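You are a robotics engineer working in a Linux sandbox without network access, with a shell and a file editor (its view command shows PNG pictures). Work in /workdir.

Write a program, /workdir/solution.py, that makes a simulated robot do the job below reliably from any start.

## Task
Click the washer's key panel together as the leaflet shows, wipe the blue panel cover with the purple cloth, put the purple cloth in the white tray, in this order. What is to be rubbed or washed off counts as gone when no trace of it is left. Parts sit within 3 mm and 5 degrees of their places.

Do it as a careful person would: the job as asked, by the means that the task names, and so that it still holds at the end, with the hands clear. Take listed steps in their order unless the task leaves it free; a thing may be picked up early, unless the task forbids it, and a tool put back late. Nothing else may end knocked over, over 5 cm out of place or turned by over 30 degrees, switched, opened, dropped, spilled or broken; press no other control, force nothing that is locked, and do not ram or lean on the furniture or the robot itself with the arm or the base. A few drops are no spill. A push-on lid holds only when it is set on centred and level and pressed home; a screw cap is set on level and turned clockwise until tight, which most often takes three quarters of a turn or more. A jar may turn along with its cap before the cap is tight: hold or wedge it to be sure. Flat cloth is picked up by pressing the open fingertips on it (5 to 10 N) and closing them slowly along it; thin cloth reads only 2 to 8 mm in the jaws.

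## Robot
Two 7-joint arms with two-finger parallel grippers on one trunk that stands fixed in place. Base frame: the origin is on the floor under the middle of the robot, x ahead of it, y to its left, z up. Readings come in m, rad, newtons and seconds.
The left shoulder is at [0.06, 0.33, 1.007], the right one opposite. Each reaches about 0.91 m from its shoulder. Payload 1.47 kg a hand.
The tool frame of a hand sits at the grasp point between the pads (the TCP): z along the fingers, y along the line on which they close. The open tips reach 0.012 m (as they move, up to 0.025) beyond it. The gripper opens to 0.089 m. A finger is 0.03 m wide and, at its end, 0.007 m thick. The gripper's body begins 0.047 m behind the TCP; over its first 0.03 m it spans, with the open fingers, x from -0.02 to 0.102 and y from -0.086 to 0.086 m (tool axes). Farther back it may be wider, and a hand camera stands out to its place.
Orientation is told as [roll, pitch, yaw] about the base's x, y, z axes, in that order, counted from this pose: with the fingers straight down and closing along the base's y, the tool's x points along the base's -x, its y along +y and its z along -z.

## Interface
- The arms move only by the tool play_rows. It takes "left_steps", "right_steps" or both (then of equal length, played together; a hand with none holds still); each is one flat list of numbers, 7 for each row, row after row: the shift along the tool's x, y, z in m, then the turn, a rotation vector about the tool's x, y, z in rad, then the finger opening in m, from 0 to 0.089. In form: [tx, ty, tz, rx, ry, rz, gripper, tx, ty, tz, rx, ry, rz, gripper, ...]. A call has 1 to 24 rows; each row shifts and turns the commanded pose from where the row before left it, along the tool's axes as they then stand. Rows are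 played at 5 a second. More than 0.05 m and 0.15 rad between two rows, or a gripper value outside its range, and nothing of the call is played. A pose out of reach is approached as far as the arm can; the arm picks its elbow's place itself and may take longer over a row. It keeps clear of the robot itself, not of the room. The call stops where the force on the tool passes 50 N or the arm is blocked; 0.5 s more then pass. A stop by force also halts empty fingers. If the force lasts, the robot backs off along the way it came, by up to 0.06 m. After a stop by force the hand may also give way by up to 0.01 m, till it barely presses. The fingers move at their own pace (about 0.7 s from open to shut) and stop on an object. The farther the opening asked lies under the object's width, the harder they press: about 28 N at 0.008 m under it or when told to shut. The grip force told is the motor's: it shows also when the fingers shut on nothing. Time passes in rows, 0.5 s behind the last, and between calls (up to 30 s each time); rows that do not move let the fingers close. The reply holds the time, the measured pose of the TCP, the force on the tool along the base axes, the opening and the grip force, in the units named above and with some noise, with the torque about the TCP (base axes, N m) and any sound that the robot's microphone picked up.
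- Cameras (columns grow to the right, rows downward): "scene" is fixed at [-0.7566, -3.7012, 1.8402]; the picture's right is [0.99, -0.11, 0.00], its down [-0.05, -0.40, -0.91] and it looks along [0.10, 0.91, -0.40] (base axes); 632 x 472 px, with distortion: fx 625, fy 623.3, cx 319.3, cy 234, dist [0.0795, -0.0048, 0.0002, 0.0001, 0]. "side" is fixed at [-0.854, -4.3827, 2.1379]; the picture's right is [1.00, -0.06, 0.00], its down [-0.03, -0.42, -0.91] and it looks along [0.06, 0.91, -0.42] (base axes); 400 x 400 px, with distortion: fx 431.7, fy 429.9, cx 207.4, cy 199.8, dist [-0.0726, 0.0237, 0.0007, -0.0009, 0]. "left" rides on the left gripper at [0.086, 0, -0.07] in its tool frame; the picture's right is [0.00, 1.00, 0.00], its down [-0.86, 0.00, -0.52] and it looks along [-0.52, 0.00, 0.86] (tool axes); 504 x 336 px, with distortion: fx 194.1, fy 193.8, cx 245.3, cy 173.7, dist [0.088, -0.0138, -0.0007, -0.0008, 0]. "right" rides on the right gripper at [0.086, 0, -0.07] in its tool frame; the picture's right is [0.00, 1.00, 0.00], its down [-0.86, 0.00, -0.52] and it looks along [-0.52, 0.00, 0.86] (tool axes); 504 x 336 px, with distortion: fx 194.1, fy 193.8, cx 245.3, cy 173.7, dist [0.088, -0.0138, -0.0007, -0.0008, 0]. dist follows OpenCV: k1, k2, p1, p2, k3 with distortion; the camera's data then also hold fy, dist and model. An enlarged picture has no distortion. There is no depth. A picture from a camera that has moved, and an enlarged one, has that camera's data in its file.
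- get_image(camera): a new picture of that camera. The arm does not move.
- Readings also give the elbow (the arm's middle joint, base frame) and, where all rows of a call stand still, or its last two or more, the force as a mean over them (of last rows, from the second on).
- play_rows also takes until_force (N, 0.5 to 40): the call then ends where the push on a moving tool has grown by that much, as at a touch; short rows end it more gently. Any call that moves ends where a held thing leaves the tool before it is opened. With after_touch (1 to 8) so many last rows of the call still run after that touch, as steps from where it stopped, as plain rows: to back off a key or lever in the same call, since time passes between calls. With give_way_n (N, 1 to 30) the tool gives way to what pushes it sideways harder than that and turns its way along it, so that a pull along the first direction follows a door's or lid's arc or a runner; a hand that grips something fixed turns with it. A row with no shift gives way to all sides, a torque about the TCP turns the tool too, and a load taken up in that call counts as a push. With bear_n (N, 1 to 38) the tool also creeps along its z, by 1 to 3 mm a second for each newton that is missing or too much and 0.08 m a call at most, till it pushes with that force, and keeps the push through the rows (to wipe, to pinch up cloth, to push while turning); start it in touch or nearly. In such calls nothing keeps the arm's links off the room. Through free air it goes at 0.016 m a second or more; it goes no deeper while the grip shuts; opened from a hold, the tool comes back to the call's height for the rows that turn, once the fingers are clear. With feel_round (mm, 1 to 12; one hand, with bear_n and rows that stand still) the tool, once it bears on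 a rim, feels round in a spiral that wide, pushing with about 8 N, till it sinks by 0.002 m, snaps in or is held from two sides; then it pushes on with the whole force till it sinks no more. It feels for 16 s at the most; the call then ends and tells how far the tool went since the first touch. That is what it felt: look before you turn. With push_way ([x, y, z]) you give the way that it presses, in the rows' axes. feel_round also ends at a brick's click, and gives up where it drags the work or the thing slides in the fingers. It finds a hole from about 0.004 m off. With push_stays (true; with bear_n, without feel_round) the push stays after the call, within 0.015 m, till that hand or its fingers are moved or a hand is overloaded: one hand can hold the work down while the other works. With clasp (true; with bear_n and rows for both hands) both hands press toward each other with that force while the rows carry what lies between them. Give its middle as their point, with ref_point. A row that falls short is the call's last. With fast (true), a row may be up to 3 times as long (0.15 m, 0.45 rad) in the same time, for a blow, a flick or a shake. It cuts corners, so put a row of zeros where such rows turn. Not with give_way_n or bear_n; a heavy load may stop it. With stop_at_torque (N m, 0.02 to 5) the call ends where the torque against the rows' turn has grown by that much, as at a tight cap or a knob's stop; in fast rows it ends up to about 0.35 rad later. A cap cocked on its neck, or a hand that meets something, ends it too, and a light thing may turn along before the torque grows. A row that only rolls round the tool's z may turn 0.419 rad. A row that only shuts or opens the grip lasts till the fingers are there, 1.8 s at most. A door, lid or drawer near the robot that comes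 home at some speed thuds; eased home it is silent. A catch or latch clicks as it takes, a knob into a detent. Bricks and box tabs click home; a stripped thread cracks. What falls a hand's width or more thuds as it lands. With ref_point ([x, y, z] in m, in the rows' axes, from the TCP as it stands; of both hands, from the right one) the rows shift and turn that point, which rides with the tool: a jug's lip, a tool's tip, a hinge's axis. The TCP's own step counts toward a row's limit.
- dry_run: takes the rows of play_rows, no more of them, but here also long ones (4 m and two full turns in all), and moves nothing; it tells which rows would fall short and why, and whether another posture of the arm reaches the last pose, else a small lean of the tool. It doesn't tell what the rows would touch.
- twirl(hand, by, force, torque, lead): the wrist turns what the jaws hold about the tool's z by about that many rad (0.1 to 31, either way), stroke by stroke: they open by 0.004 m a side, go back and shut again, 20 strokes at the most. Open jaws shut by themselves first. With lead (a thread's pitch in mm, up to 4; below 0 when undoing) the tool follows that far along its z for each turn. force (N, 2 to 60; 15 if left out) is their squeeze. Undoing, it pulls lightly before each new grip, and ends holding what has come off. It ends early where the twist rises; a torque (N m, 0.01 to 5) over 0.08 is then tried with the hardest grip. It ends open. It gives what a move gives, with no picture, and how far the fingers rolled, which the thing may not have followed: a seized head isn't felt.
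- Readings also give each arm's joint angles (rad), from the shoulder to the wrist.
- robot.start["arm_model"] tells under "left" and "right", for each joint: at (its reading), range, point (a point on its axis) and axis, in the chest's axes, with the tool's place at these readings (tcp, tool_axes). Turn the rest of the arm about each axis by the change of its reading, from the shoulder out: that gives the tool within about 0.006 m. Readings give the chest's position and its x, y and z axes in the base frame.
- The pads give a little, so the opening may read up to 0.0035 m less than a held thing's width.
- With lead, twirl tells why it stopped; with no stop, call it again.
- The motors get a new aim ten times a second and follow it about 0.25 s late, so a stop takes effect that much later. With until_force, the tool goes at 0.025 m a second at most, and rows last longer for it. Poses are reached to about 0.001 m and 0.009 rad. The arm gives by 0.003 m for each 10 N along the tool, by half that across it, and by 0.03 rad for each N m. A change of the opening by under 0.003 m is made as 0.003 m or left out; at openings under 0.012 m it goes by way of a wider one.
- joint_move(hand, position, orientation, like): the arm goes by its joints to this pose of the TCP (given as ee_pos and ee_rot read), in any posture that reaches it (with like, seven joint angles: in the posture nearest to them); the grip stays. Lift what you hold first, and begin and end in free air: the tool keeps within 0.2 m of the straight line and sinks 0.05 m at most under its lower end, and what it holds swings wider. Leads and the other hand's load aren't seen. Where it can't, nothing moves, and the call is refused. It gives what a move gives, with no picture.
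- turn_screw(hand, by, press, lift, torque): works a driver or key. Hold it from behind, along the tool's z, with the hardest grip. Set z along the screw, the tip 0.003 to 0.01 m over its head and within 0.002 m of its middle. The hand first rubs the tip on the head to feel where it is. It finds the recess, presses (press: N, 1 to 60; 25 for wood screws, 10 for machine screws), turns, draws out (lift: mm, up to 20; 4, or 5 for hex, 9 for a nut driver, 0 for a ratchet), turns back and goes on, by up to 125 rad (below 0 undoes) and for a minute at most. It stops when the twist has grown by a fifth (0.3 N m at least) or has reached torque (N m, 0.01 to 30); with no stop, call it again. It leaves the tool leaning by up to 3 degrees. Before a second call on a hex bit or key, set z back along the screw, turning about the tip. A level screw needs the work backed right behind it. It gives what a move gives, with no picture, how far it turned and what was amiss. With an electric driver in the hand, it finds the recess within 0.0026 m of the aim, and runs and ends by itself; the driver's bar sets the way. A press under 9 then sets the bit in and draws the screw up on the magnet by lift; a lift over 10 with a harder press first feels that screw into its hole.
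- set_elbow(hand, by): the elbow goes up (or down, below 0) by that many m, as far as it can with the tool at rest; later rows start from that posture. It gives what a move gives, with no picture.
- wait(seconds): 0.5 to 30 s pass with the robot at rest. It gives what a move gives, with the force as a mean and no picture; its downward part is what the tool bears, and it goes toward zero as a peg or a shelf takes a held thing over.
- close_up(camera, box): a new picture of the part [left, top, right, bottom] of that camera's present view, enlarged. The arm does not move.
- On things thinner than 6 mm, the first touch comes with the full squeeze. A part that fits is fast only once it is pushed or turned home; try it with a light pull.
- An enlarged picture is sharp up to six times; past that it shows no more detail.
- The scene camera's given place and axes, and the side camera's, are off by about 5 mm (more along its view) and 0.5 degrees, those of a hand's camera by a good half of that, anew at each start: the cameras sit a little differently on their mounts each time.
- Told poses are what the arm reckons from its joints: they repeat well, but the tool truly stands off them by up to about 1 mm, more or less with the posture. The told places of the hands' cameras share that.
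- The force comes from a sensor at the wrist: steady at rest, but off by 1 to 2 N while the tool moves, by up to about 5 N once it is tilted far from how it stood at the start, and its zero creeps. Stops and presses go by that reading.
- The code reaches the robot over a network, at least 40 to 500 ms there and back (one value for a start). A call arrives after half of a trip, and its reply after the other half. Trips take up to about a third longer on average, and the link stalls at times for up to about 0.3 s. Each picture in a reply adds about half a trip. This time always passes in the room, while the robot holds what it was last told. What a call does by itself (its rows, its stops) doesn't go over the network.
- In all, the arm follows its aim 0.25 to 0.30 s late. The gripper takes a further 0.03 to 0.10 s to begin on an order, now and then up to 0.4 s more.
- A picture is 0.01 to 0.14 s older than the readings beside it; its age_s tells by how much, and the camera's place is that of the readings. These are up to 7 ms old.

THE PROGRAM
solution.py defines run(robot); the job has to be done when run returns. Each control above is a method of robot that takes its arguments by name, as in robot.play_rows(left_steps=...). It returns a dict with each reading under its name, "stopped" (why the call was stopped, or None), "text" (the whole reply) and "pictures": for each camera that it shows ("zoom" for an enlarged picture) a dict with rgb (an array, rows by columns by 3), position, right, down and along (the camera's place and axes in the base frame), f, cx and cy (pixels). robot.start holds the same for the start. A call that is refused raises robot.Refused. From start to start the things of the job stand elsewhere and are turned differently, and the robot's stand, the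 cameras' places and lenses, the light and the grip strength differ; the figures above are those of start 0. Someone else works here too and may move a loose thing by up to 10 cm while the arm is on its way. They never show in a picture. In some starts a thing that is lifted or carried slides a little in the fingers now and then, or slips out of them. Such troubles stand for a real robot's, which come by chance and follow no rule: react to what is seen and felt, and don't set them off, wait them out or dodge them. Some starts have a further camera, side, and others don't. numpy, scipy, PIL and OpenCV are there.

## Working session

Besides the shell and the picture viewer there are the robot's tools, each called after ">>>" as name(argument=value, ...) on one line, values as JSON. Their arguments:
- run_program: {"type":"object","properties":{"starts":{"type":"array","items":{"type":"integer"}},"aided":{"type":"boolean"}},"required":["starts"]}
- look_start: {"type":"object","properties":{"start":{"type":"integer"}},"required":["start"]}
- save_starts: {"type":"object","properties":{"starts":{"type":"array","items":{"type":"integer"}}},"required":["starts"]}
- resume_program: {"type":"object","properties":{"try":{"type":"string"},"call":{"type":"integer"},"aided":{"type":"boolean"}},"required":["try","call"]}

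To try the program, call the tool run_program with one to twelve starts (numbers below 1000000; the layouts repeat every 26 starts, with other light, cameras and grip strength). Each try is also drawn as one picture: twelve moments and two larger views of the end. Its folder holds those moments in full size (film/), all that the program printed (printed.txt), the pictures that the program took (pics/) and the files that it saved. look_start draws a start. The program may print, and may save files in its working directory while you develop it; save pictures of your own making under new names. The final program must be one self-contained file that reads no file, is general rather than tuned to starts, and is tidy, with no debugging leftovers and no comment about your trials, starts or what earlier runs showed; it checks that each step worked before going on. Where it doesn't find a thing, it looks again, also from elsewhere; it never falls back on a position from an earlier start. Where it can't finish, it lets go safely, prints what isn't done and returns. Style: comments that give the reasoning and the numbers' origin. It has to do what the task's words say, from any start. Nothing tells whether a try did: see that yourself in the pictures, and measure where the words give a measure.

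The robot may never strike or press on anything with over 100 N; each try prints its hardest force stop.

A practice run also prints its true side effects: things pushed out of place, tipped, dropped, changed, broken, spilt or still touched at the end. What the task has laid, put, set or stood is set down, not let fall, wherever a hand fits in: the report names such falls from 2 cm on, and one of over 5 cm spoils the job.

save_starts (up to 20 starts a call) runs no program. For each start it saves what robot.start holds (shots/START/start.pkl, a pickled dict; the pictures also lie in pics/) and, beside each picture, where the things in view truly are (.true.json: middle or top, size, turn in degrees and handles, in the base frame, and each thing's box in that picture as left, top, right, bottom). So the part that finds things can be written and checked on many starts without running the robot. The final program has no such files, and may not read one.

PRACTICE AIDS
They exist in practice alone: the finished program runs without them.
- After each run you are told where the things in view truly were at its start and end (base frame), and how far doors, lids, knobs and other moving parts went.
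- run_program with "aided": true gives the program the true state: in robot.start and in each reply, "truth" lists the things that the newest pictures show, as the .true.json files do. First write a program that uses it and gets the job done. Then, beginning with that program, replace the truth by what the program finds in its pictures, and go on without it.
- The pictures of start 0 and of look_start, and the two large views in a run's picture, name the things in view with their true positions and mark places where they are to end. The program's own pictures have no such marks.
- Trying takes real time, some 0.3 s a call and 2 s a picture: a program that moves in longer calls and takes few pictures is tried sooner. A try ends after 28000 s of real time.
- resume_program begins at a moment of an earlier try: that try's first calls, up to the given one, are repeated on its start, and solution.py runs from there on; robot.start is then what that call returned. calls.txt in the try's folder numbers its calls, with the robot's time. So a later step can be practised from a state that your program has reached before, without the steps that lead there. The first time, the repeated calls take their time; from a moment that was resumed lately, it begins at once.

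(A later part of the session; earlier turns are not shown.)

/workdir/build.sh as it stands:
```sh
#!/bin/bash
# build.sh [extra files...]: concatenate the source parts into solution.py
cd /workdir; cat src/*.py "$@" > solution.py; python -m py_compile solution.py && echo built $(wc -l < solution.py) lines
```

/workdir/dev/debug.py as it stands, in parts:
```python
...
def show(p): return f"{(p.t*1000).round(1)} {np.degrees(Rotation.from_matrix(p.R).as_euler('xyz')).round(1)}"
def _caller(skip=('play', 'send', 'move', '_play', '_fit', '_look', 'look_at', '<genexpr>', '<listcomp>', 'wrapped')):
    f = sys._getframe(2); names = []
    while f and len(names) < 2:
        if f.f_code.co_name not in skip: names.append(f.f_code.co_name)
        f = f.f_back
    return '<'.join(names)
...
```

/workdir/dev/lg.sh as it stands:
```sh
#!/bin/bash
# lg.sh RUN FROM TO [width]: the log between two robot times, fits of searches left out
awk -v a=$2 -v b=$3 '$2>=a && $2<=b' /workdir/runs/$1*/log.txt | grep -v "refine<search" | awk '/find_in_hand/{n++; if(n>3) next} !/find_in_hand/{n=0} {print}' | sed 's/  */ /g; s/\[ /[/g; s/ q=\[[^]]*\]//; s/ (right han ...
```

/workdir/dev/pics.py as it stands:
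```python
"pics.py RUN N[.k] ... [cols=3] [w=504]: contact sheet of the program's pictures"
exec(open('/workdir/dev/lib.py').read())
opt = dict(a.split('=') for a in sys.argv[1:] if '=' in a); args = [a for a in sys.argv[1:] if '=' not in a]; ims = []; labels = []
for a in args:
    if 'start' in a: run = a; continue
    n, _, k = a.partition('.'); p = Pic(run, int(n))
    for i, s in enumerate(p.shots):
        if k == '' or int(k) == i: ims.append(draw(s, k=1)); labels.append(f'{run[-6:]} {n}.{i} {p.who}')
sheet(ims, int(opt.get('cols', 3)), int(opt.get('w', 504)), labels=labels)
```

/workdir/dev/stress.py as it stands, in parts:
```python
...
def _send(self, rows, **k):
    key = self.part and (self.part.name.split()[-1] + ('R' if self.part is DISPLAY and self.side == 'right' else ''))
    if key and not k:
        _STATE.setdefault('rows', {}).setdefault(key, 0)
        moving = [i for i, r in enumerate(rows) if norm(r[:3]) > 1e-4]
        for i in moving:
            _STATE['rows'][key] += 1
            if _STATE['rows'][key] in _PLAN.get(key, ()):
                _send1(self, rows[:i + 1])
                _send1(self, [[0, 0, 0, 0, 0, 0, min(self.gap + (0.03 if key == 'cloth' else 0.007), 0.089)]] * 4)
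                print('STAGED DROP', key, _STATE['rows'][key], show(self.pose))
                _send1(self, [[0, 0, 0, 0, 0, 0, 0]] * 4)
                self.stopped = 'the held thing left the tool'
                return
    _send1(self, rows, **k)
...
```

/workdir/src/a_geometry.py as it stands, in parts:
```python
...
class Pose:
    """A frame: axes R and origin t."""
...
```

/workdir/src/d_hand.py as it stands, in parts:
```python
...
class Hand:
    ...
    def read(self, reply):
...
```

```bash
cd /workdir && python - <<'E'
s=open('dev/stress.py').read()
s=s.replace("    if key and not k:\n", "    if key and not k and not (key == 'cloth' and max(self.aim.t[2], (self.aim @ Pose(t=np.sum(rows, 0)[:3])).t[2]) < self.table + 0.088 and self.aim.t[1] < 0.28):\n")
open('dev/stress.py','w').write(s)
s=open('dev/debug.py').read()
s=s.replace("skip=('play', 'send', ", "skip=('play', 'send', '_send', ")
open('dev/debug.py','w').write(s)
E
cat > dev/plan1.py <<'E'
LIMIT = 950
def PLAN(rng):
    return dict(board=[rng.randint(3, 12)], displayR=[rng.randint(3, 24)], display=[rng.randint(3, 13)], cover=[rng.randint(3, 15)],
                cap=[rng.randint(3, 60), rng.randint(61, 125)], cloth=[rng.randint(2, 80)])
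E
./build.sh && python dev/names.py; ./build.sh dev/debug.py dev/stress.py dev/plan1.py
```

```text
built 1618 lines
undefined set()
unused {'run'}
unknown attrs {'CELL'} stored unused set()
long lines [(1379, 121), (1477, 123), (1600, 122)]
built 1727 lines
```

>>> run_program(starts=[56,57,58,59,60,61,62,63,64,65], aided=true)

```text
start 56: the program ran to its end; ended at 900 s after 447 calls; force stops 0; side effects: none; picture: runs/035_start56/film.png
truly, at the start (base frame, m): green circuit board middle [0.669, 0.061, 0.747], turned -91.0 degrees; black display block middle [0.744, -0.309, 0.746], turned -118.0 degrees; blue panel cover middle [0.592, 0.033, 0.747], turned -90.0 degrees; silver key cap middle [0.625, -0.264, 0.75], turned -147.0 degrees; silver key cap middle [0.649, -0.147, 0.75], turned 179.0 degrees; silver key cap middle [0.723, -0.192, 0.75], turned -179.0 degrees; silver key cap middle [0.649, -0.187, 0.75], turned 178.0 degrees; red key cap middle [0.568, -0.217, 0.75], turned -162.0 degrees; green key cap middle [0.769, -0.22, 0.75], turned 171.0 degrees; purple cloth middle [0.62, 0.382, 0.743], its own corners [[0.53, 0.426, 0.742], [0.531, 0.425, 0.745], [0.71, 0.421, 0.745], [0.709, 0.424, 0.742]], 56% lying open; panel tray top [0.86, 0.385, 0.744], turned -90.0 degrees; beige panel shell middle [0.76, 0.05, 0.764], turned -90.0 degrees
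truly, at the end (base frame, m): green circuit board middle [0.76, 0.049, 0.767], turned -90.0 degrees; black display block middle [0.76, 0.154, 0.769], turned -90.0 degrees; blue panel cover middle [0.715, 0.046, 0.764], turned -89.0 degrees; silver key cap middle [0.625, -0.264, 0.75], turned -147.0 degrees; silver key cap middle [0.649, -0.147, 0.75], turned 179.0 degrees; silver key cap middle [0.723, -0.192, 0.75], turned -179.0 degrees; silver key cap middle [0.649, -0.187, 0.75], turned 178.0 degrees; red key cap middle [0.568, -0.217, 0.75], turned -162.0 degrees; green key cap middle [0.769, -0.22, 0.75], turned 171.0 degrees; purple cloth middle [0.62, 0.382, 0.743], its own corners [[0.53, 0.426, 0.742], [0.531, 0.425, 0.745], [0.71, 0.421, 0.745], [0.709, 0.424, 0.742]], 56% lying open; panel tray top [0.86, 0.385, 0.744], turned -90.0 degrees; beige panel shell middle [0.76, 0.049, 0.764], turned -90.0 degrees; leaflet middle [1.006, 0.034, 0.873], turned -102.0 degrees; white tray middle [0.86, 0.385, 0.755], turned -90.0 degrees
[0] plan {'board': [3], 'displayR': [24], 'display': [3], 'cover': [10], 'cap': [11, 69], 'cloth': [66]}
[104] STAGED DROP board 3 [664.8  85.1 815.6] [179.9 -14.9  -1.5]
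[106]   the green circuit board slipped out of the fingers
[144] Done: the board on its pins
[214] STAGED DROP displayR 24 [668.9  44.2 801.6] [-179.9   -9.9   89.9]
[215]   the black display slipped out of the fingers
[330] STAGED DROP display 3 [668.8  42.4 817.8] [179.7 -20.  -90.8]
[332]   the black display slipped out of the fingers
[462] Done: the display on its header
[494] STAGED DROP cover 10 [721.6  79.7 813.4] [179.9 -29.9 -90.1]
[496]   the blue cover slipped out of the fingers
[586]   the fingers met something on the way to the blue cover
[631]   the blue cover had to be slid clear first
[648]   the fingers met something on the way to the blue cover
[696]   the blue cover had to be slid clear first
[713]   the fingers met something on the way to the blue cover
[758]   the blue cover had to be slid clear first
[775]   the fingers met something on the way to the blue cover
[819]   the blue cover had to be slid clear first
[836]   the fingers met something on the way to the blue cover
[880]   the blue cover had to be slid clear first
[898]   the fingers met something on the way to the blue cover
[900] Giving up: 12 tries have failed. Not done: the cover on the shell, the silver cap in hole 1, the silver cap in hole 2, the silver cap in hole 3, the silver cap in hole 4, the red cap in hole 5, the green cap in hole 6, the check of the caps, the cover wiped, the cloth in the tray.

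start 57: the program ran to its end; ended at 1555 s after 723 calls; force stops 0; side effects: none; picture: runs/035_start57/film.png
truly, at the start (base frame, m): green circuit board middle [0.662, 0.09, 0.747], turned -85.0 degrees; black display block middle [0.772, -0.276, 0.746], turned -67.0 degrees; blue panel cover middle [0.578, 0.108, 0.747], turned -90.0 degrees; silver key cap middle [0.557, -0.249, 0.75], turned -180.0 degrees; silver key cap middle [0.673, -0.128, 0.75], turned 146.0 degrees; silver key cap middle [0.686, -0.192, 0.75], turned -180.0 degrees; silver key cap middle [0.641, -0.258, 0.75], turned 163.0 degrees; red key cap middle [0.543, -0.146, 0.75], turned -144.0 degrees; green key cap middle [0.65, -0.347, 0.75], turned -163.0 degrees; purple cloth middle [0.62, 0.382, 0.743], its own corners [[0.53, 0.426, 0.742], [0.531, 0.425, 0.745], [0.71, 0.421, 0.745], [0.709, 0.424, 0.742]], 56% lying open; panel tray top [0.86, 0.385, 0.744], turned -90.0 degrees
truly, at the end (base frame, m): green circuit board middle [0.759, 0.05, 0.767], turned -90.0 degrees; black display block middle [0.759, 0.155, 0.769], turned -89.0 degrees; blue panel cover middle [0.759, 0.05, 0.772], turned -90.0 degrees; silver key cap middle [0.759, -0.02, 0.778], turned -150.0 degrees; silver key cap middle [0.759, -0.05, 0.778], turned -81.0 degrees; silver key cap middle [0.759, 0.04, 0.778], turned -164.0 degrees; silver key cap middle [0.759, 0.01, 0.778], turned 178.0 degrees; red key cap middle [0.759, -0.083, 0.778], turned -131.0 degrees; green key cap middle [0.759, -0.115, 0.778], turned -133.0 degrees; purple cloth middle [0.882, 0.358, 0.754], its own corners [[0.947, 0.364, 0.753], [0.944, 0.37, 0.746], [0.927, 0.378, 0.759], [0.936, 0.37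, 0.755]], 28% lying open; panel tray top [0.86, 0.385, 0.744], turned -90.0 degrees; white tray middle [0.86, 0.385, 0.755], turned -90.0 degrees; beige panel shell middle [0.759, 0.05, 0.764], turned -90.0 degrees
[0] plan {'board': [12], 'displayR': [21], 'display': [5], 'cover': [6], 'cap': [36, 125], 'cloth': [64]}
[168] STAGED DROP board 12 [753.6  70.7 810.5] [179.6 -13.7   0.1]
[170]   the green circuit board slipped out of the fingers
[186] Done: the board on its pins
[282] STAGED DROP displayR 21 [658.5 -24.2 802. ] [179.8  -9.9 -90.1]
[284]   the black display slipped out of the fingers
[376] STAGED DROP display 5 [673.7   9.2 818.7] [-180.   -19.9  -93.9]
[378]   the black display slipped out of the fingers
[494] Done: the display on its header
[522] STAGED DROP cover 6 [630.7 120.1 812.3] [180.  -29.9 -89.8]
[524]   the blue cover slipped out of the fingers
[623] Done: the cover on the shell
[679] Done: the silver cap in hole 1
[700] STAGED DROP cap 36 [668.6 -48.3 826.6] [-179.9  -23.8   -6.4]
[702]   the cap slipped out of the fingers
[747] Done: the silver cap in hole 2
[796] Done: the silver cap in hole 3
[816]   the cap slipped out of the fingers
[824]   the silver cap has to be set upright in the open first
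[856]   the silver cap has to be set upright in the open first
[899] STAGED DROP cap 125 [596.8  43.1 810.3] [-179.9  -24.     0.1]
[901]   the cap slipped out of the fingers
[950] Done: the silver cap in hole 4
[997] Done: the red cap in hole 5
[1046] Done: the green cap in hole 6
[1048] Done: the check of the caps
[1210] STAGED DROP cloth 64 [731.8 250.  889.8] [179.9 -25.8 -90.3]
[1212]   the purple cloth slipped out of the fingers
[1237]   the left arm cannot get where it should
[1517] Done: the cover wiped
[1555] Done: the cloth in the tray

start 58: the program ran to its end; ended at 1765 s after 950 calls; force stops 0; side effects: none; picture: runs/035_start58/film.png
truly, at the start (base frame, m): green circuit board middle [0.661, 0.023, 0.747], turned -93.0 degrees; black display block middle [0.746, -0.263, 0.746], turned -84.0 degrees; blue panel cover middle [0.581, 0.012, 0.747], turned -89.0 degrees; silver key cap middle [0.591, -0.247, 0.75], turned -163.0 degrees; silver key cap middle [0.68, -0.203, 0.75], turned 176.0 degrees; silver key cap middle [0.547, -0.309, 0.75], turned -164.0 degrees; silver key cap middle [0.678, -0.254, 0.75], turned -164.0 degrees; red key cap middle [0.595, -0.205, 0.75], turned 180.0 degrees; green key cap middle [0.668, -0.343, 0.75], turned -176.0 degrees; purple cloth middle [0.62, 0.382, 0.743], its own corners [[0.53, 0.426, 0.742], [0.531, 0.425, 0.745], [0.71, 0.421, 0.745], [0.709, 0.424, 0.742]], 56% lying open; panel tray top [0.86, 0.385, 0.744], turned -90.0 degrees
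truly, at the end (base frame, m): green circuit board middle [0.76, 0.05, 0.767], turned -90.0 degrees; black display block middle [0.761, 0.155, 0.769], turned -90.0 degrees; blue panel cover middle [0.76, 0.05, 0.772], turned -90.0 degrees; silver key cap middle [0.595, -0.041, 0.75], turned -93.0 degrees; silver key cap middle [0.76, 0.01, 0.778], turned -170.0 degrees; silver key cap middle [0.76, 0.04, 0.778], turned -138.0 degrees; silver key cap middle [0.76, -0.02, 0.778], turned -80.0 degrees; red key cap middle [0.594, -0.205, 0.75], turned 180.0 degrees; purple cloth middle [0.62, 0.382, 0.743], its own corners [[0.53, 0.426, 0.742], [0.531, 0.425, 0.745], [0.71, 0.421, 0.745], [0.709, 0.424, 0.742]], 56% lying open; panel tray top [0.86, 0.385, 0.744], turned -90.0 degrees; beige panel shell middle [0.76, 0.05, 0.764], turned -90.0 degrees; white tray middle [0.86, 0.385, 0.755], turned -90.0 degrees
s
[585] STAGED DROP cap 39 [677.  -77.6 825.3] [180.  -23.7  -6.3]
[586]   the cap slipped out of the fingers
[594]   the silver cap has to be set upright in the open first
[622]   the silver cap has to be set upright in the open first
[637]   the cap slipped out of the fingers
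[684] Done: the silver cap in hole 1
[728] Done: the silver cap in hole 2
[745] STAGED DROP cap 111 [ 604.5 -212.1  826.1] [179.8 -24.  -25.4]
[747]   the cap slipped out of the fingers
[754]   the silver cap has to be set upright in the open first
[789]   the silver cap has to be set upright in the open first
[817]   the silver cap has to be set upright in the open first
[845]   the silver cap has to be set upright in the open first
[875]   the silver cap has to be set upright in the open first
[906]   the silver cap has to be set upright in the open first
[972] Done: the silver cap in hole 3
[981]   the silver cap has to be set upright in the open first
[1010]   the silver cap has to be set upright in the open first
[1045]   the silver cap has to be set upright in the open first
[1074]   the silver cap has to be set upright in the open first
[1107]   the silver cap has to be set upright in the open first
[1139]   the silver cap has to be set upright in the open first
[1172]   the silver cap has to be set upright in the open first
[1205]   the silver cap has to be set upright in the open first
[1238]   the silver cap has to be set upright in the open first
[1268]   the silver cap has to be set upright in the open first
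[1313]   the silver cap has to be set upright in the open first
[1342]   the silver cap has to be set upright in the open first
[1378]   the silver cap has to be set upright in the open first
[1407]   the silver cap has to be set upright in the open first
[1442]   the silver cap has to be set upright in the open first
[1480]   the silver cap has to be set upright in the open first
[1496]   the jaws did not close on the cap
[1510]   the silver cap has to be set upright in the open first
[1543]   the silver cap has to be set upright in the open first
[1576]   the silver cap has to be set upright in the open first
[1608]   the silver cap has to be set upright in the open first
[1638]   the silver cap has to be set upright in the open first
[1674]   the silver cap has to be set upright in the open first
[1704]   the silver cap has to be set upright in the open first
[1736]   the silver cap has to be set upright in the open first
[1765] CUT OFF by the development wrapper

start 59: the program ran to its end; ended at 1324 s after 572 calls; force stops 0; side effects: none; picture: runs/035_start59/film.png
truly, at the start (base frame, m): green circuit board middle [0.667, 0.047, 0.747], turned -93.0 degrees; black display block middle [0.74, -0.298, 0.746], turned -111.0 degrees; blue panel cover middle [0.583, 0.028, 0.747], turned -87.0 degrees; silver key cap middle [0.598, -0.243, 0.75], turned -171.0 degrees; silver key cap middle [0.66, -0.202, 0.75], turned 155.0 degrees; silver key cap middle [0.58, -0.308, 0.75], turned 158.0 degrees; silver key cap middle [0.541, -0.246, 0.75], turned 179.0 degrees; red key cap middle [0.708, -0.202, 0.75], turned -148.0 degrees; green key cap middle [0.651, -0.276, 0.75], turned -173.0 degrees; purple cloth middle [0.62, 0.382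, 0.743], its own corners [[0.53, 0.426, 0.742], [0.531, 0.425, 0.745], [0.71, 0.421, 0.745], [0.709, 0.424, 0.742]], 56% lying open; panel tray top [0.86, 0.385, 0.744], turned -90.0 degrees; beige panel shell middle [0.76, 0.05, 0.764], turned -90.0 degrees
truly, at the end (base frame, m): green circuit board middle [0.759, 0.05, 0.767], turned -90.0 degrees; black display block middle [0.759, 0.155, 0.769], turned -91.0 degrees; blue panel cover middle [0.715, 0.049, 0.764], turned -89.0 degrees; silver key cap middle [0.597, -0.243, 0.75], turned -171.0 degrees; silver key cap middle [0.608, -0.191, 0.75], turned 158.0 degrees; silver key cap middle [0.58, -0.308, 0.75], turned 158.0 degrees; silver key cap middle [0.541, -0.246, 0.75], turned 179.0 degrees; green key cap middle [0.651, -0.276, 0.75], turned -173.0 degrees; purple cloth middle [0.62, 0.382, 0.743], its own corners [[0.53, 0.426, 0.742], [0.531, 0.425, 0.745], [0.71, 0.421, 0.745], [0.709, 0.424, 0.742]], 56% lying open; panel tray top [0.86, 0.385, 0.744], turned -90.0 degrees; beige panel shell middle [0.76, 0.05, 0.764], turned -90.0 degrees; leaflet middle [0.967, -0.041, 0.873], turned -101.0 degrees; white tray middle [0.86, 0.385, 0.755], turned -90.0 degrees
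[0] plan {'board': [8], 'displayR': [10], 'display': [13], 'cover': [11], 'cap': [53, 88], 'cloth': [31]}
[118] STAGED DROP board 8 [756.5  71.4 816.1] [-179.8  -14.9    0. ]
[120]   the green circuit board slipped out of the fingers
[139] Done: the board on its pins
[186] STAGED DROP displayR 10 [ 670.1 -213.3  800.9] [-179.9  -10.1   90.1]
[188]   the black display slipped out of the fingers
[280]   the fingers met something on the way to the black display
[335]   the black display had to be slid clear first
[420]   the fingers met something on the way to the black display
[474]   the black display had to be slid clear first
[689]   the black display is not to be found within the right hand's reach
[778] STAGED DROP display 13 [760.  153.2 820.6] [-178.2  -21.2  -92.1]
[781]   the black display slipped out of the fingers
[816]   the display lay beside its header and had to be slid on
[858] Done: the display on its header
[892] STAGED DROP cover 11 [739.8  78.2 812.3] [179.8 -29.9 -89.2]
[894]   the blue cover slipped out of the fingers
[961]   the fingers met something on the way to the blue cover
[1015]   the blue cover had to be slid clear first
[1036]   the fingers met something on the way to the blue cover
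[1086]   the blue cover had to be slid clear first
[1106]   the fingers met something on the way to the blue cover
[1156]   the blue cover had to be slid clear first
[1176]   the fingers met something on the way to the blue cover
[1230]   the blue cover had to be slid clear first
[1251]   the fingers met something on the way to the blue cover
[1301]   the blue cover had to be slid clear first
[1321]   the fingers met something on the way to the blue cover
[1324] Giving up: 12 tries have failed. Not done: the cover on the shell, the silver cap in hole 1, the silver cap in hole 2, the silver cap in hole 3, the silver cap in hole 4, the red cap in hole 5, the green cap in hole 6, the check of the caps, the cover wiped, the cloth in the tray.

start 60: the program ran to its end; ended at 1296 s after 353 calls; force stops 0; side effects: none; picture: runs/035_start60/film.png
truly, at the start (base frame, m): green circuit board middle [0.673, 0.119, 0.747], turned -93.0 degrees; black display block middle [0.738, -0.255, 0.746], turned -102.0 degrees; blue panel cover middle [0.573, 0.039, 0.747], turned -89.0 degrees; silver key cap middle [0.545, -0.217, 0.75], turned 146.0 degrees; silver key cap middle [0.664, -0.125, 0.75], turned -170.0 degrees; silver key cap middle [0.589, -0.354, 0.75], turned 167.0 degrees; silver key cap middle [0.614, -0.25, 0.75], turned -152.0 degrees; red key cap middle [0.68, -0.224, 0.75], turned -179.0 degrees; green key cap middle [0.657, -0.317, 0.75], turned 155.0 degrees; purple cloth middle [0.62, 0.382, 0.743], its own corners [[0.529, 0.426, 0.742], [0.531, 0.425, 0.745], [0.71, 0.421, 0.745], [0.708, 0.424, 0.742]], 56% lying open; panel tray top [0.86, 0.385, 0.744], turned -90.0 degrees
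truly, at the end (base frame, m): green circuit board middle [0.761, 0.049, 0.767], turned -90.0 degrees; black display block middle [0.69, -0.109, 0.754], turned -85.0 degrees; blue panel cover middle [0.573, 0.039, 0.747], turned -89.0 degrees; silver key cap middle [0.545, -0.217, 0.75], turned 146.0 degrees; silver key cap middle [0.664, -0.125, 0.75], turned -170.0 degrees; silver key cap middle [0.614, -0.25, 0.75], turned -152.0 degrees; red key cap middle [0.68, -0.224, 0.75], turned -179.0 degrees; purple cloth middle [0.62, 0.382, 0.743], its own corners [[0.529, 0.426, 0.742], [0.531, 0.425, 0.745], [0.71, 0.421, 0.745], [0.708, 0.424, 0.742]], 56% lying open; panel tray top [0.86, 0.385, 0.744], turned -90.0 degrees; beige panel shell middle [0.76, 0.05, 0.764], turned -90.0 degrees; white tray middle [0.86, 0.385, 0.755], turned -90.0 degrees
[0] plan {'board': [6], 'displayR': [13], 'display': [3], 'cover': [3], 'cap': [47, 66], 'cloth': [79]}
[105] STAGED DROP board 6 [711.9 106.7 815.4] [179.8 -15.   -1.4]
[107]   the green circuit board slipped out of the fingers
[150] Done: the board on its pins
[213] STAGED DROP displayR 13 [ 670.2 -113.5  801. ] [180.  -10.   89.8]
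[215]   the black display slipped out of the fingers
[353]   the black display is not to be found within the right hand's reach
[519]   the black display is not to be found within the right hand's reach
[594]   the black display is not to be found within the right hand's reach
[670]   the black display is not to be found within the right hand's reach
[753]   the black display is not to be found within the right hand's reach
[836]   the black display is not to be found within the right hand's reach
[946]   the black display is not to be found within the right hand's reach
[1046]   the black display is not to be found within the right hand's reach
[1139]   the black display is not to be found within the right hand's reach
[1222]   the black display is not to be found within the right hand's reach
[1296]   the black display is not to be found within the right hand's reach
[1296] Giving up: 12 tries have failed. Not done: the display on its header, the cover on the shell, the silver cap in hole 1, the silver cap in hole 2, the silver cap in hole 3, the silver cap in hole 4, the red cap in hole 5, the green cap in hole 6, the check of the caps, the cover wiped, the cloth in the tray.

start 61: the program ran to its end; ended at 1351 s after 650 calls; force stops 0; side effects: none; picture: runs/035_start61/film.png
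truly, at the start (base frame, m): green circuit board middle [0.656, 0.07, 0.747], turned -94.0 degrees; black display block middle [0.78, -0.306, 0.746], turned -64.0 degrees; blue panel cover middle [0.576, 0.098, 0.747], turned -90.0 degrees; silver key cap middle [0.549, -0.208, 0.75], turned -153.0 degrees; silver key cap middle [0.693, -0.191, 0.75], turned -156.0 degrees; silver key cap middle [0.547, -0.275, 0.75], turned 164.0 degrees; silver key cap middle [0.61, -0.158, 0.75], turned 177.0 degrees; red key cap middle [0.606, -0.244, 0.75], turned 173.0 degrees; green key cap middle [0.625, -0.315, 0.75], turned 177.0 degrees; purple cloth middle [0.62, 0.382, 0.743], its own corners [[0.53, 0.426, 0.742], [0.531, 0.425, 0.745], [0.71, 0.421, 0.745], [0.709, 0.424, 0.742]], 56% lying open; panel tray top [0.86, 0.385, 0.744], turned -90.0 degrees; beige panel shell middle [0.76, 0.05, 0.764], turned -90.0 degrees
truly, at the end (base frame, m): green circuit board middle [0.759, 0.051, 0.767], turned -90.0 degrees; black display block middle [0.76, 0.156, 0.769], turned -90.0 degrees; blue panel cover middle [0.76, 0.05, 0.772], turned -90.0 degrees; purple cloth middle [0.825, 0.382, 0.755], its own corners [[0.807, 0.42, 0.746], [0.768, 0.446, 0.748], [0.905, 0.4, 0.754], [0.903, 0.398, 0.746]], 40% lying open; panel tray top [0.86, 0.385, 0.744], turned -90.0 degrees; white tray middle [0.86, 0.385, 0.755], turned -90.0 degrees; beige panel shell middle [0.76, 0.05, 0.764], turned -90.0 degrees
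[0] plan {'board': [10], 'displayR': [23], 'display': [3], 'cover': [8], 'cap': [60, 65], 'cloth': [28]}
[135] STAGED DROP board 10 [757.   71.8 810.7] [-179.7  -14.5   -0.1]
[136]   the green circuit board slipped out of the fingers
[155] Done: the board on its pins
[222] STAGED DROP displayR 23 [659.1 -43.3 800.1] [179.9  -9.9 -90. ]
[224]   the black display slipped out of the fingers
[314] STAGED DROP display 3 [656.4 -40.7 818.6] [-179.9  -19.7  -91.7]
[316]   the black display slipped out of the fingers
[433] Done: the display on its header
[467] STAGED DROP cover 8 [669.1 104.9 812.6] [179.8 -30.  -90.3]
[469]   the blue cover slipped out of the fingers
[595] Done: the cover on the shell
[653] Done: the silver cap in hole 1
[704] Done: the silver cap in hole 2
[727] STAGED DROP cap 60 [709.2 -19.5 825.4] [179.9 -24.   -0.1]
[729]   the cap slipped out of the fingers
[747] STAGED DROP cap 65 [644.1 -58.4 826.4] [-179.9  -24.2   -0.1]
[749]   the cap slipped out of the fingers
[757]   the silver cap has to be set upright in the open first
[791]   the silver cap has to be set upright in the open first
[831]   the silver cap has to be set upright in the open first
[862]   the silver cap has to be set upright in the open first
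[893]   the silver cap has to be set upright in the open first
[976] Done: the silver cap in hole 3
[1024] Done: the silver cap in hole 4
[1072] Done: the red cap in hole 5
[1121] Done: the green cap in hole 6
[1123] Done: the check of the caps
[1218] STAGED DROP cloth 28 [750.6 153.4 890.6] [179.9 -25.2 -65.2]
[1220]   the purple cloth slipped out of the fingers
[1308] Done: the cover wiped
[1351] Done: the cloth in the tray

start 62: the program ran to its end; ended at 1300 s after 697 calls; force stops 0; side effects: none; picture: runs/035_start62/film.png
truly, at the start (base frame, m): green circuit board middle [0.668, 0.043, 0.747], turned -90.0 degrees; black display block middle [0.773, -0.267, 0.746], turned -89.0 degrees; blue panel cover middle [0.567, 0.123, 0.747], turned -82.0 degrees; silver key cap middle [0.718, -0.223, 0.75], turned 145.0 degrees; silver key cap middle [0.585, -0.107, 0.75], turned 168.0 degrees; silver key cap middle [0.577, -0.313, 0.75], turned -150.0 degrees; silver key cap middle [0.711, -0.282, 0.75], turned 177.0 degrees; red key cap middle [0.606, -0.227, 0.75], turned -147.0 degrees; green key cap middle [0.64, -0.303, 0.75], turned -144.0 degrees; purple cloth middle [0.62, 0.382, 0.743], its own corners [[0.53, 0.426, 0.742], [0.531, 0.425, 0.745], [0.71, 0.421, 0.745], [0.709, 0.424, 0.742]], 56% lying open; panel tray top [0.86, 0.385, 0.744], turned -90.0 degrees; beige panel shell middle [0.76, 0.05, 0.764], turned -90.0 degrees
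truly, at the end (base frame, m): green circuit board middle [0.759, 0.051, 0.767], turned -90.0 degrees; black display block middle [0.759, 0.156, 0.769], turned -90.0 degrees; blue panel cover middle [0.759, 0.05, 0.772], turned -90.0 degrees; silver key cap middle [0.759, 0.041, 0.778], turned 144.0 degrees; silver key cap middle [0.759, -0.019, 0.778], turned -172.0 degrees; silver key cap middle [0.759, 0.011, 0.778], turned -118.0 degrees; silver key cap middle [0.761, -0.052, 0.784], turned 98.0 degrees; red key cap middle [0.759, -0.082, 0.778], turned 31.0 degrees; green key cap middle [0.759, -0.114, 0.778], turned -115.0 degrees; purple cloth middle [0.874, 0.347, 0.758], its own corners [[0.862, 0.375, 0.749], [0.86, 0.365, 0.746], [0.832, 0.366, 0.749], [0.874, 0.321, 0.753]], 29% lying open; panel tray top [0.86, 0.385, 0.744], turned -90.0 degrees; white tray middle [0.86, 0.385, 0.755], turned -90.0 degrees; beige panel shell middle [0.759, 0.05, 0.764], turned -90.0 degrees
[0] plan {'board': [8], 'displayR': [18], 'display': [3], 'cover': [5], 'cap': [3, 121], 'cloth': [49]}
[179] STAGED DROP board 8 [755.1  72.8 815.8] [180.  -15.1   0.3]
[181]   the green circuit board slipped out of the fingers
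[196] Done: the board on its pins
[243] STAGED DROP displayR 18 [669.8 -71.2 800.4] [180.   -9.9  90.3]
[245]   the black display slipped out of the fingers
[317] STAGED DROP display 3 [660.4 -78.4 819.2] [179.7 -19.9 -79.3]
[319]   the black display slipped out of the fingers
[430] Done: the display on its header
[459] STAGED DROP cover 5 [597.3 142.4 813.3] [-179.8  -29.9  -83.3]
[461]   the blue cover slipped out of the fingers
[549] Done: the cover on the shell
[571] STAGED DROP cap 3 [ 710.4 -283.   825. ] [179.6 -23.7 -14.7]
[572]   the cap slipped out of the fingers
[623] Done: the silver cap in hole 1
[629]   the silver cap has to be set upright in the open first
[658]   the silver cap has to be set upright in the open first
[689]   the silver cap has to be set upright in the open first
[717]   the silver cap has to be set upright in the open first
[737] STAGED DROP cap 121 [594.9  22.2 821.7] [-179.8  -54.5   87.6]
[739]   the cap slipped out of the fingers
[788] Done: the silver cap in hole 2
[836] Done: the silver cap in hole 3
[843]   the silver cap has to be set upright in the open first
[878]   the silver cap has to be set upright in the open first
[946] Done: the silver cap in hole 4
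[964]   the cap slipped out of the fingers
[970]   the red cap has to be set upright in the open first
[998]   the red cap has to be set upright in the open first
[1025]   the red cap has to be set upright in the open first
[1089] Done: the red cap in hole 5
[1130] Done: the green cap in hole 6
[1132] Done: the check of the caps
[1227] Done: the cover wiped
[1231] STAGED DROP cloth 49 [597.  104.8 939.5] [-179.8  -29.8  -22.6]
[1233]   the purple cloth slipped out of the fingers
[1300] Done: the cloth in the tray

start 63: the program ran to its end; ended at 1190 s after 636 calls; force stops 0; side effects: none; picture: runs/035_start63/film.png
truly, at the start (base frame, m): green circuit board middle [0.651, 0.132, 0.747], turned -88.0 degrees; black display block middle [0.765, -0.233, 0.746], turned -96.0 degrees; blue panel cover middle [0.561, 0.012, 0.747], turned -87.0 degrees; silver key cap middle [0.711, -0.308, 0.75], turned 175.0 degrees; silver key cap middle [0.634, -0.19, 0.75], turned -154.0 degrees; silver key cap middle [0.702, -0.207, 0.75], turned 158.0 degrees; silver key cap middle [0.646, -0.146, 0.75], turned 175.0 degrees; red key cap middle [0.64, -0.241, 0.75], turned -170.0 degrees; green key cap middle [0.599, -0.29, 0.75], turned 149.0 degrees; purple cloth middle [0.62, 0.382, 0.743], its own corners [[0.53, 0.426, 0.742], [0.531, 0.425, 0.745], [0.71, 0.421, 0.745], [0.709, 0.424, 0.742]], 56% lying open; panel tray top [0.86, 0.385, 0.744], turned -90.0 degrees
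truly, at the end (base frame, m): green circuit board middle [0.761, 0.051, 0.767], turned -90.0 degrees; black display block middle [0.761, 0.156, 0.769], turned -90.0 degrees; blue panel cover middle [0.761, 0.05, 0.772], turned -90.0 degrees; purple cloth middle [0.879, 0.362, 0.763], its own corners [[0.852, 0.355, 0.78], [0.85, 0.375, 0.749], [0.839, 0.371, 0.746], [0.854, 0.36, 0.779]], 23% lying open; panel tray top [0.86, 0.385, 0.744], turned -90.0 degrees; white tray middle [0.86, 0.385, 0.755], turned -90.0 degrees; beige panel shell middle [0.761, 0.05, 0.764], turned -90.0 degrees
[0] plan {'board': [12], 'displayR': [3], 'display': [7], 'cover': [4], 'cap': [24, 122], 'cloth': [10]}
[127] STAGED DROP board 12 [755.1  73.2 818.3] [-178.4  -15.2   -1.8]
[128]   the green circuit board slipped out of the fingers
[220] Done: the board on its pins
[278] STAGED DROP displayR 3 [ 746.2 -229.6  800.4] [-179.8  -10.    85. ]
[280]   the black display slipped out of the fingers
[456] STAGED DROP display 7 [700.5  81.3 820.2] [180.  -20.2 -89.5]
[458]   the black display slipped out of the fingers
[529] Done: the display on its header
[553] STAGED DROP cover 4 [575.4  49.7 813.6] [-179.9  -30.1  -87. ]
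[554]   the blue cover slipped out of the fingers
[625] Done: the cover on the shell
[652] STAGED DROP cap 24 [725.8  37.6 827.4] [-179.9  -24.1    0.2]
[654]   the cap slipped out of the fingers
[667]   the cap slipped out of the fingers
[678]   the silver cap has to be set upright in the open first
[707]   the silver cap has to be set upright in the open first
[770] Done: the silver cap in hole 1
[810] Done: the silver cap in hole 2
[816]   the silver cap has to be set upright in the open first
[852] STAGED DROP cap 122 [594.8 -21.1 794. ] [-179.8  -24.    -0.1]
[854]   the cap slipped out of the fingers
[898] Done: the silver cap in hole 3
[940] Done: the silver cap in hole 4
[982] Done: the red cap in hole 5
[1024] Done: the green cap in hole 6
[1026] Done: the check of the caps
[1066] STAGED DROP cloth 10 [660.8 315.  906.1] [-179.9   -7.   -83. ]
[1068]   the purple cloth slipped out of the fingers
[1156] Done: the cover wiped
[1190] Done: the cloth in the tray

start 64: the program ran to its end; ended at 799 s after 452 calls; force stops 0; side effects: none; picture: runs/035_start64/film.png
truly, at the start (base frame, m): green circuit board middle [0.662, 0.121, 0.747], turned -93.0 degrees; black display block middle [0.781, -0.289, 0.746], turned -59.0 degrees; blue panel cover middle [0.569, 0.092, 0.747], turned -86.0 degrees; silver key cap middle [0.611, -0.143, 0.75], turned 155.0 degrees; silver key cap middle [0.665, -0.153, 0.75], turned -171.0 degrees; silver key cap middle [0.595, -0.309, 0.75], turned 146.0 degrees; silver key cap middle [0.583, -0.259, 0.75], turned -159.0 degrees; red key cap middle [0.635, -0.207, 0.75], turned -163.0 degrees; green key cap middle [0.667, -0.355, 0.75], turned 170.0 degrees; purple cloth middle [0.62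, 0.382, 0.743], its own corners [[0.53, 0.426, 0.742], [0.531, 0.425, 0.745], [0.71, 0.421, 0.745], [0.709, 0.424, 0.742]], 56% lying open; panel tray top [0.86, 0.385, 0.744], turned -90.0 degrees
truly, at the end (base frame, m): green circuit board middle [0.761, 0.049, 0.767], turned -90.0 degrees; black display block middle [0.761, 0.154, 0.769], turned -90.0 degrees; blue panel cover middle [0.718, 0.05, 0.764], turned -90.0 degrees; silver key cap middle [0.611, -0.143, 0.75], turned 155.0 degrees; silver key cap middle [0.665, -0.153, 0.75], turned -171.0 degrees; silver key cap middle [0.595, -0.309, 0.75], turned 146.0 degrees; silver key cap middle [0.583, -0.259, 0.75], turned -159.0 degrees; red key cap middle [0.635, -0.207, 0.75], turned -163.0 degrees; green key cap middle [0.667, -0.355, 0.75], turned 170.0 degrees; purple cloth middle [0.62, 0.382, 0.743], its own corners [[0.53, 0.426, 0.742], [0.531, 0.425, 0.745], [0.71, 0.421, 0.745], [0.709, 0.424, 0.742]], 56% lying open; panel tray top [0.86, 0.385, 0.744], turned -90.0 degrees; beige panel shell middle [0.761, 0.05, 0.764], turned -90.0 degrees; leaflet middle [0.985, -0.04, 0.873], turned -104.0 degrees; white tray middle [0.86, 0.385, 0.755], turned -90.0 degrees
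[0] plan {'board': [11], 'displayR': [4], 'display': [4], 'cover': [12], 'cap': [18, 62], 'cloth': [78]}
[97] STAGED DROP board 11 [754.   73.2 815.1] [-179.9  -14.9    0.1]
[99]   the green circuit board slipped out of the fingers
[136] Done: the board on its pins
[175] STAGED DROP displayR 4 [ 747.5 -293.4  800. ] [180.   -9.9 -67.8]
[177]   the black display slipped out of the fingers
[286] STAGED DROP display 4 [673.2  56.9 818.9] [179.8 -20.1 -90.3]
[288]   the black display slipped out of the fingers
[383] Done: the display on its header
[412] STAGED DROP cover 12 [741.1  88.2 812.9] [179.9 -30.  -89.5]
[414]   the blue cover slipped out of the fingers
[503]   the fingers met something on the way to the blue cover
[545]   the blue cover had to be slid clear first
[562]   the fingers met something on the way to the blue cover
[608]   the blue cover had to be slid clear first
[623]   the fingers met something on the way to the blue cover
[665]   the blue cover had to be slid clear first
[681]   the fingers met something on the way to the blue cover
[724]   the blue cover had to be slid clear first
[740]   the fingers met something on the way to the blue cover
[781]   the blue cover had to be slid clear first
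[796]   the fingers met something on the way to the blue cover
[799] Giving up: 12 tries have failed. Not done: the cover on the shell, the silver cap in hole 1, the silver cap in hole 2, the silver cap in hole 3, the silver cap in hole 4, the red cap in hole 5, the green cap in hole 6, the check of the caps, the cover wiped, the cloth in the tray.

start 65: the program ran to its end; ended at 1636 s after 852 calls; force stops 0; side effects: none; picture: runs/035_start65/film.png
truly, at the start (base frame, m): green circuit board middle [0.677, 0.131, 0.747], turned -91.0 degrees; black display block middle [0.719, -0.253, 0.746], turned -82.0 degrees; blue panel cover middle [0.572, 0.057, 0.747], turned -93.0 degrees; silver key cap middle [0.563, -0.257, 0.75], turned -158.0 degrees; silver key cap middle [0.643, -0.213, 0.75], turned -150.0 degrees; silver key cap middle [0.552, -0.333, 0.75], turned 143.0 degrees; silver key cap middle [0.627, -0.277, 0.75], turned -165.0 degrees; red key cap middle [0.667, -0.119, 0.75], turned -159.0 degrees; green key cap middle [0.54, -0.205, 0.75], turned -156.0 degrees; purple cloth middle [0.62, 0.382, 0.743], its own corners [[0.529, 0.426, 0.742], [0.531, 0.425, 0.745], [0.71, 0.421, 0.745], [0.708, 0.424, 0.742]], 56% lying open; panel tray top [0.86, 0.385, 0.744], turned -90.0 degrees
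truly, at the end (base frame, m): green circuit board middle [0.759, 0.05, 0.767], turned -90.0 degrees; black display block middle [0.76, 0.155, 0.769], turned -90.0 degrees; blue panel cover middle [0.76, 0.051, 0.772], turned -90.0 degrees; silver key cap middle [0.759, 0.04, 0.778], turned -129.0 degrees; silver key cap middle [0.759, 0.01, 0.778], turned -135.0 degrees; silver key cap middle [0.759, -0.02, 0.778], turned -172.0 degrees; silver key cap middle [0.761, -0.048, 0.784], turned 177.0 degrees; red key cap middle [0.759, -0.083, 0.778], turned -157.0 degrees; green key cap middle [0.759, -0.115, 0.778], turned -125.0 degrees; purple cloth middle [0.893, 0.355, 0.759], its own corners [[0.914, 0.357, 0.763], [0.853, 0.403, 0.753], [0.918, 0.41, 0.746], [0.93, 0.403, 0.745]], 30% lying open; panel tray top [0.906, 0.366, 0.744], turned -118.0 degrees; beige panel shell middle [0.76, 0.051, 0.764], turned -90.0 degrees; white tray middle [0.906, 0.366, 0.755], turned -118.0 degrees
 plan {'board': [3], 'displayR': [12], 'display': [13], 'cover': [9], 'cap': [23, 94], 'cloth': [62]}
[127] STAGED DROP board 3 [672.2 152.5 816.9] [180.  -15.1  -0.9]
[129]   the green circuit board slipped out of the fingers
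[169] Done: the board on its pins
[229] STAGED DROP displayR 12 [ 701.6 -248.   800.3] [-179.7   -9.8   95.2]
[231]   the black display slipped out of the fingers
[301] STAGED DROP display 13 [760.  150.9 821. ] [-178.4  -21.1  -92.1]
[303]   the black display slipped out of the fingers
[333]   the display lay beside its header and had to be slid on
[368] Done: the display on its header
[398] STAGED DROP cover 9 [683.7  83.2 813.5] [179.9 -30.  -91.1]
[400]   the blue cover slipped out of the fingers
[472] Done: the cover on the shell
[504] STAGED DROP cap 23 [726.5  38.7 826.8] [-179.9  -24.2   -0.1]
[506]   the cap slipped out of the fingers
[556] Done: the silver cap in hole 1
[602] Done: the silver cap in hole 2
[611]   the silver cap has to be set upright in the open first
[648]   the silver cap has to be set upright in the open first
[668] STAGED DROP cap 94 [595.6  -0.4 823.8] [179.7 -28.8  89.1]
[670]   the cap slipped out of the fingers
[682]   the silver cap has to be set upright in the open first
[718]   the silver cap has to be set upright in the open first
[749]   the silver cap has to be set upright in the open first
[785]   the silver cap has to be set upright in the open first
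[816]   the silver cap has to be set upright in the open first
[894] Done: the silver cap in hole 3
[905]   the silver cap has to be set upright in the open first
[936]   the silver cap has to be set upright in the open first
[976]   the silver cap has to be set upright in the open first
[1007]   the silver cap has to be set upright in the open first
[1046]   the silver cap has to be set upright in the open first
[1081]   the silver cap has to be set upright in the open first
[1120]   the silver cap has to be set upright in the open first
[1191]   the silver cap does not snap
[1214]   the silver cap does not snap
[1239]   the silver cap does not snap
[1263] Done: the silver cap in hole 4
[1306] Done: the red cap in hole 5
[1350] Done: the green cap in hole 6
[1352] Done: the check of the caps
[1445] Done: the cover wiped
[1461] STAGED DROP cloth 62 [776.5 312.9 935.4] [179.9 -31.    0. ]
[1463]   the purple cloth slipped out of the fingers
[1551]   the white tray is not to be found within the left hand's reach
[1636] Done: the cloth in the tray
```

```bash
cd /workdir; dev/lg.sh 035_start58 975 1140 200 | grep -v "fit other measure_cap" | grep -E "PIC.*measure_cap|####|jaws<|touch<" | cut -c1-130; python dev/pics.py 035_start58 $(dev/lg.sh 035_start58 975 1140 200 | grep "PIC.*measure_cap" | awk '{print $4".1"}' | head -12) cols=4 w=400
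```

```text
 534 978.6 PIC 108 right measure_cap<take_cap [(332, 504)]
 537 980.9 PIC 109 right measure_cap<take_cap [(332, 504)]
 537 980.9 ##### the silver cap has to be set upright in the open first
 542 992.6 R touch<take n=6 p=[596.8 -81.1 765.3] a=[90.5 60. 0.4] d=[0. 0. 0.] gap=31.7 F=[-1.2 1.5 0.8] e=-0.32 stopped in row 6
 544 995.3 R jaws<take n=4 p=[596.1 -81. 765.7] a=[90.6 60. 0.4] d=[-0.7 0.1 0.4] gap=19.5 F=[-0.7 1.6 0.4] e=-0.32
 546 1002.2 R touch<set_down n=11 p=[594.6 -4.5 768.8] a=[89.7 -17.9 0. ] d=[0. 0. 0.] gap=19.5 F=[2.2 -0.1 -0.3] e=-0.14 stopped 
 547 1003.8 R jaws<release n=4 p=[594.6 -4.4 768.8] a=[89.7 -17.9 0. ] d=[0. 0.1 0. ] gap=32.0 F=[2. 0. -0.5] e=-0.14
 551 1010.5 PIC 111 right measure_cap<take_cap [(332, 504)]
 551 1010.5 ##### the silver cap has to be set upright in the open first
 557 1022.5 R touch<take n=6 p=[601.8 -9.2 768.6] a=[60.1 -18.2 -0. ] d=[-0.7 -0.1 -0.2] gap=32.3 F=[1.4 -0.1 -1.1] e=-0.18
 559 1025.2 R jaws<take n=4 p=[601.8 -9.2 768.9] a=[60.1 -18.2 -0. ] d=[-0.7 -0.1 0.1] gap=19.5 F=[1.4 0. -0.5] e=-0.18
 562 1033.4 R touch<set_down n=11 p=[595. 25.2 765.6] a=[89.9 59.8 0. ] d=[0. 0. 0.] gap=19.5 F=[-1. 1.8 0.7] e=-0.42 stopped in r
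 563 1035.0 R jaws<release n=4 p=[595. 25.2 765.6] a=[89.9 59.8 -0.1] d=[0. 0. 0.] gap=31.7 F=[-1.1 1.8 0.2] e=-0.42
 567 1042.3 PIC 113 right measure_cap<take_cap [(332, 504)]
 570 1044.7 PIC 114 right measure_cap<take_cap [(332, 504)]
 570 1044.7 ##### the silver cap has to be set upright in the open first
 575 1056.1 R touch<take n=6 p=[595.3 25. 765.6] a=[90.2 60. 0.2] d=[0. 0. 0.] gap=32.0 F=[-1.3 1.7 0.9] e=-0.36 stopped in row 6 
 577 1058.8 R jaws<take n=4 p=[595.5 24.2 766. ] a=[90.3 60. 0.2] d=[0.2 -0.8 0.4] gap=19.5 F=[-0.7 1.7 0.9] e=-0.36
 579 1065.7 R touch<set_down n=11 p=[596.3 -5.6 768.5] a=[89.9 -17.9 -0.1] d=[0. 0. 0.] gap=19.5 F=[2.3 0.1 0. ] e=-0.17 stopped i
 580 1067.4 R jaws<release n=4 p=[596.3 -5.6 768.5] a=[89.9 -17.9 -0.1] d=[0. 0. 0.] gap=31.7 F=[2. 0. -0.1] e=-0.17
 584 1074.0 PIC 116 right measure_cap<take_cap [(332, 504)]
 584 1074.0 ##### the silver cap has to be set upright in the open first
 589 1084.4 R touch<take n=6 p=[612.9 -5.8 768.5] a=[60. -18.1 -0.1] d=[-0.1 0.3 -0.3] gap=32.3 F=[1.2 0. -0.7] e=-0.16
 591 1087.1 R jaws<take n=4 p=[613. -5.8 768.8] a=[60. -18. -0.1] d=[-0. 0.3 -0. ] gap=19.5 F=[1.4 0.1 -0.8] e=-0.16
 594 1095.3 R touch<set_down n=11 p=[595.4 26. 766.1] a=[89.7 60.1 0.1] d=[0. 0. 0.] gap=19.5 F=[-0.9 1.8 0.8] e=-0.34 stopped in 
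 595 1097.0 R jaws<release n=4 p=[595.4 26. 766.1] a=[89.7 60.1 0.1] d=[0. 0. 0.] gap=31.7 F=[-1.3 1.9 0.5] e=-0.34
 599 1104.2 PIC 118 right measure_cap<take_cap [(332, 504)]
 602 1106.8 PIC 119 right measure_cap<take_cap [(332, 504)]
 602 1106.8 ##### the silver cap has to be set upright in the open first
 607 1118.5 R touch<take n=6 p=[597.7 24.6 765.1] a=[89.9 60.3 0. ] d=[0. 0. 0.] gap=32.3 F=[-1.4 2. 0.7] e=-0.30 stopped in row 6
 609 1121.1 R jaws<take n=4 p=[596.5 24.6 765.5] a=[89.9 60.3 0. ] d=[-1.2 0. 0.4] gap=19.5 F=[-1.7 2.1 1.2] e=-0.30
 611 1128.1 R touch<set_down n=11 p=[595.1 -4.9 768.5] a=[89.9 -17.9 0.3] d=[0. 0. 0.] gap=19.5 F=[1.9 0.3 0. ] e=-0.14 stopped in
 612 1129.8 R jaws<release n=4 p=[595.1 -4.9 768.6] a=[89.9 -17.9 0.3] d=[0. 0. 0.1] gap=32.0 F=[1.9 0.4 0. ] e=-0.14
 618 1138.8 PIC 122 right measure_cap<take_cap [(332, 504)]
 618 1138.8 ##### the silver cap has to be set upright in the open first
```

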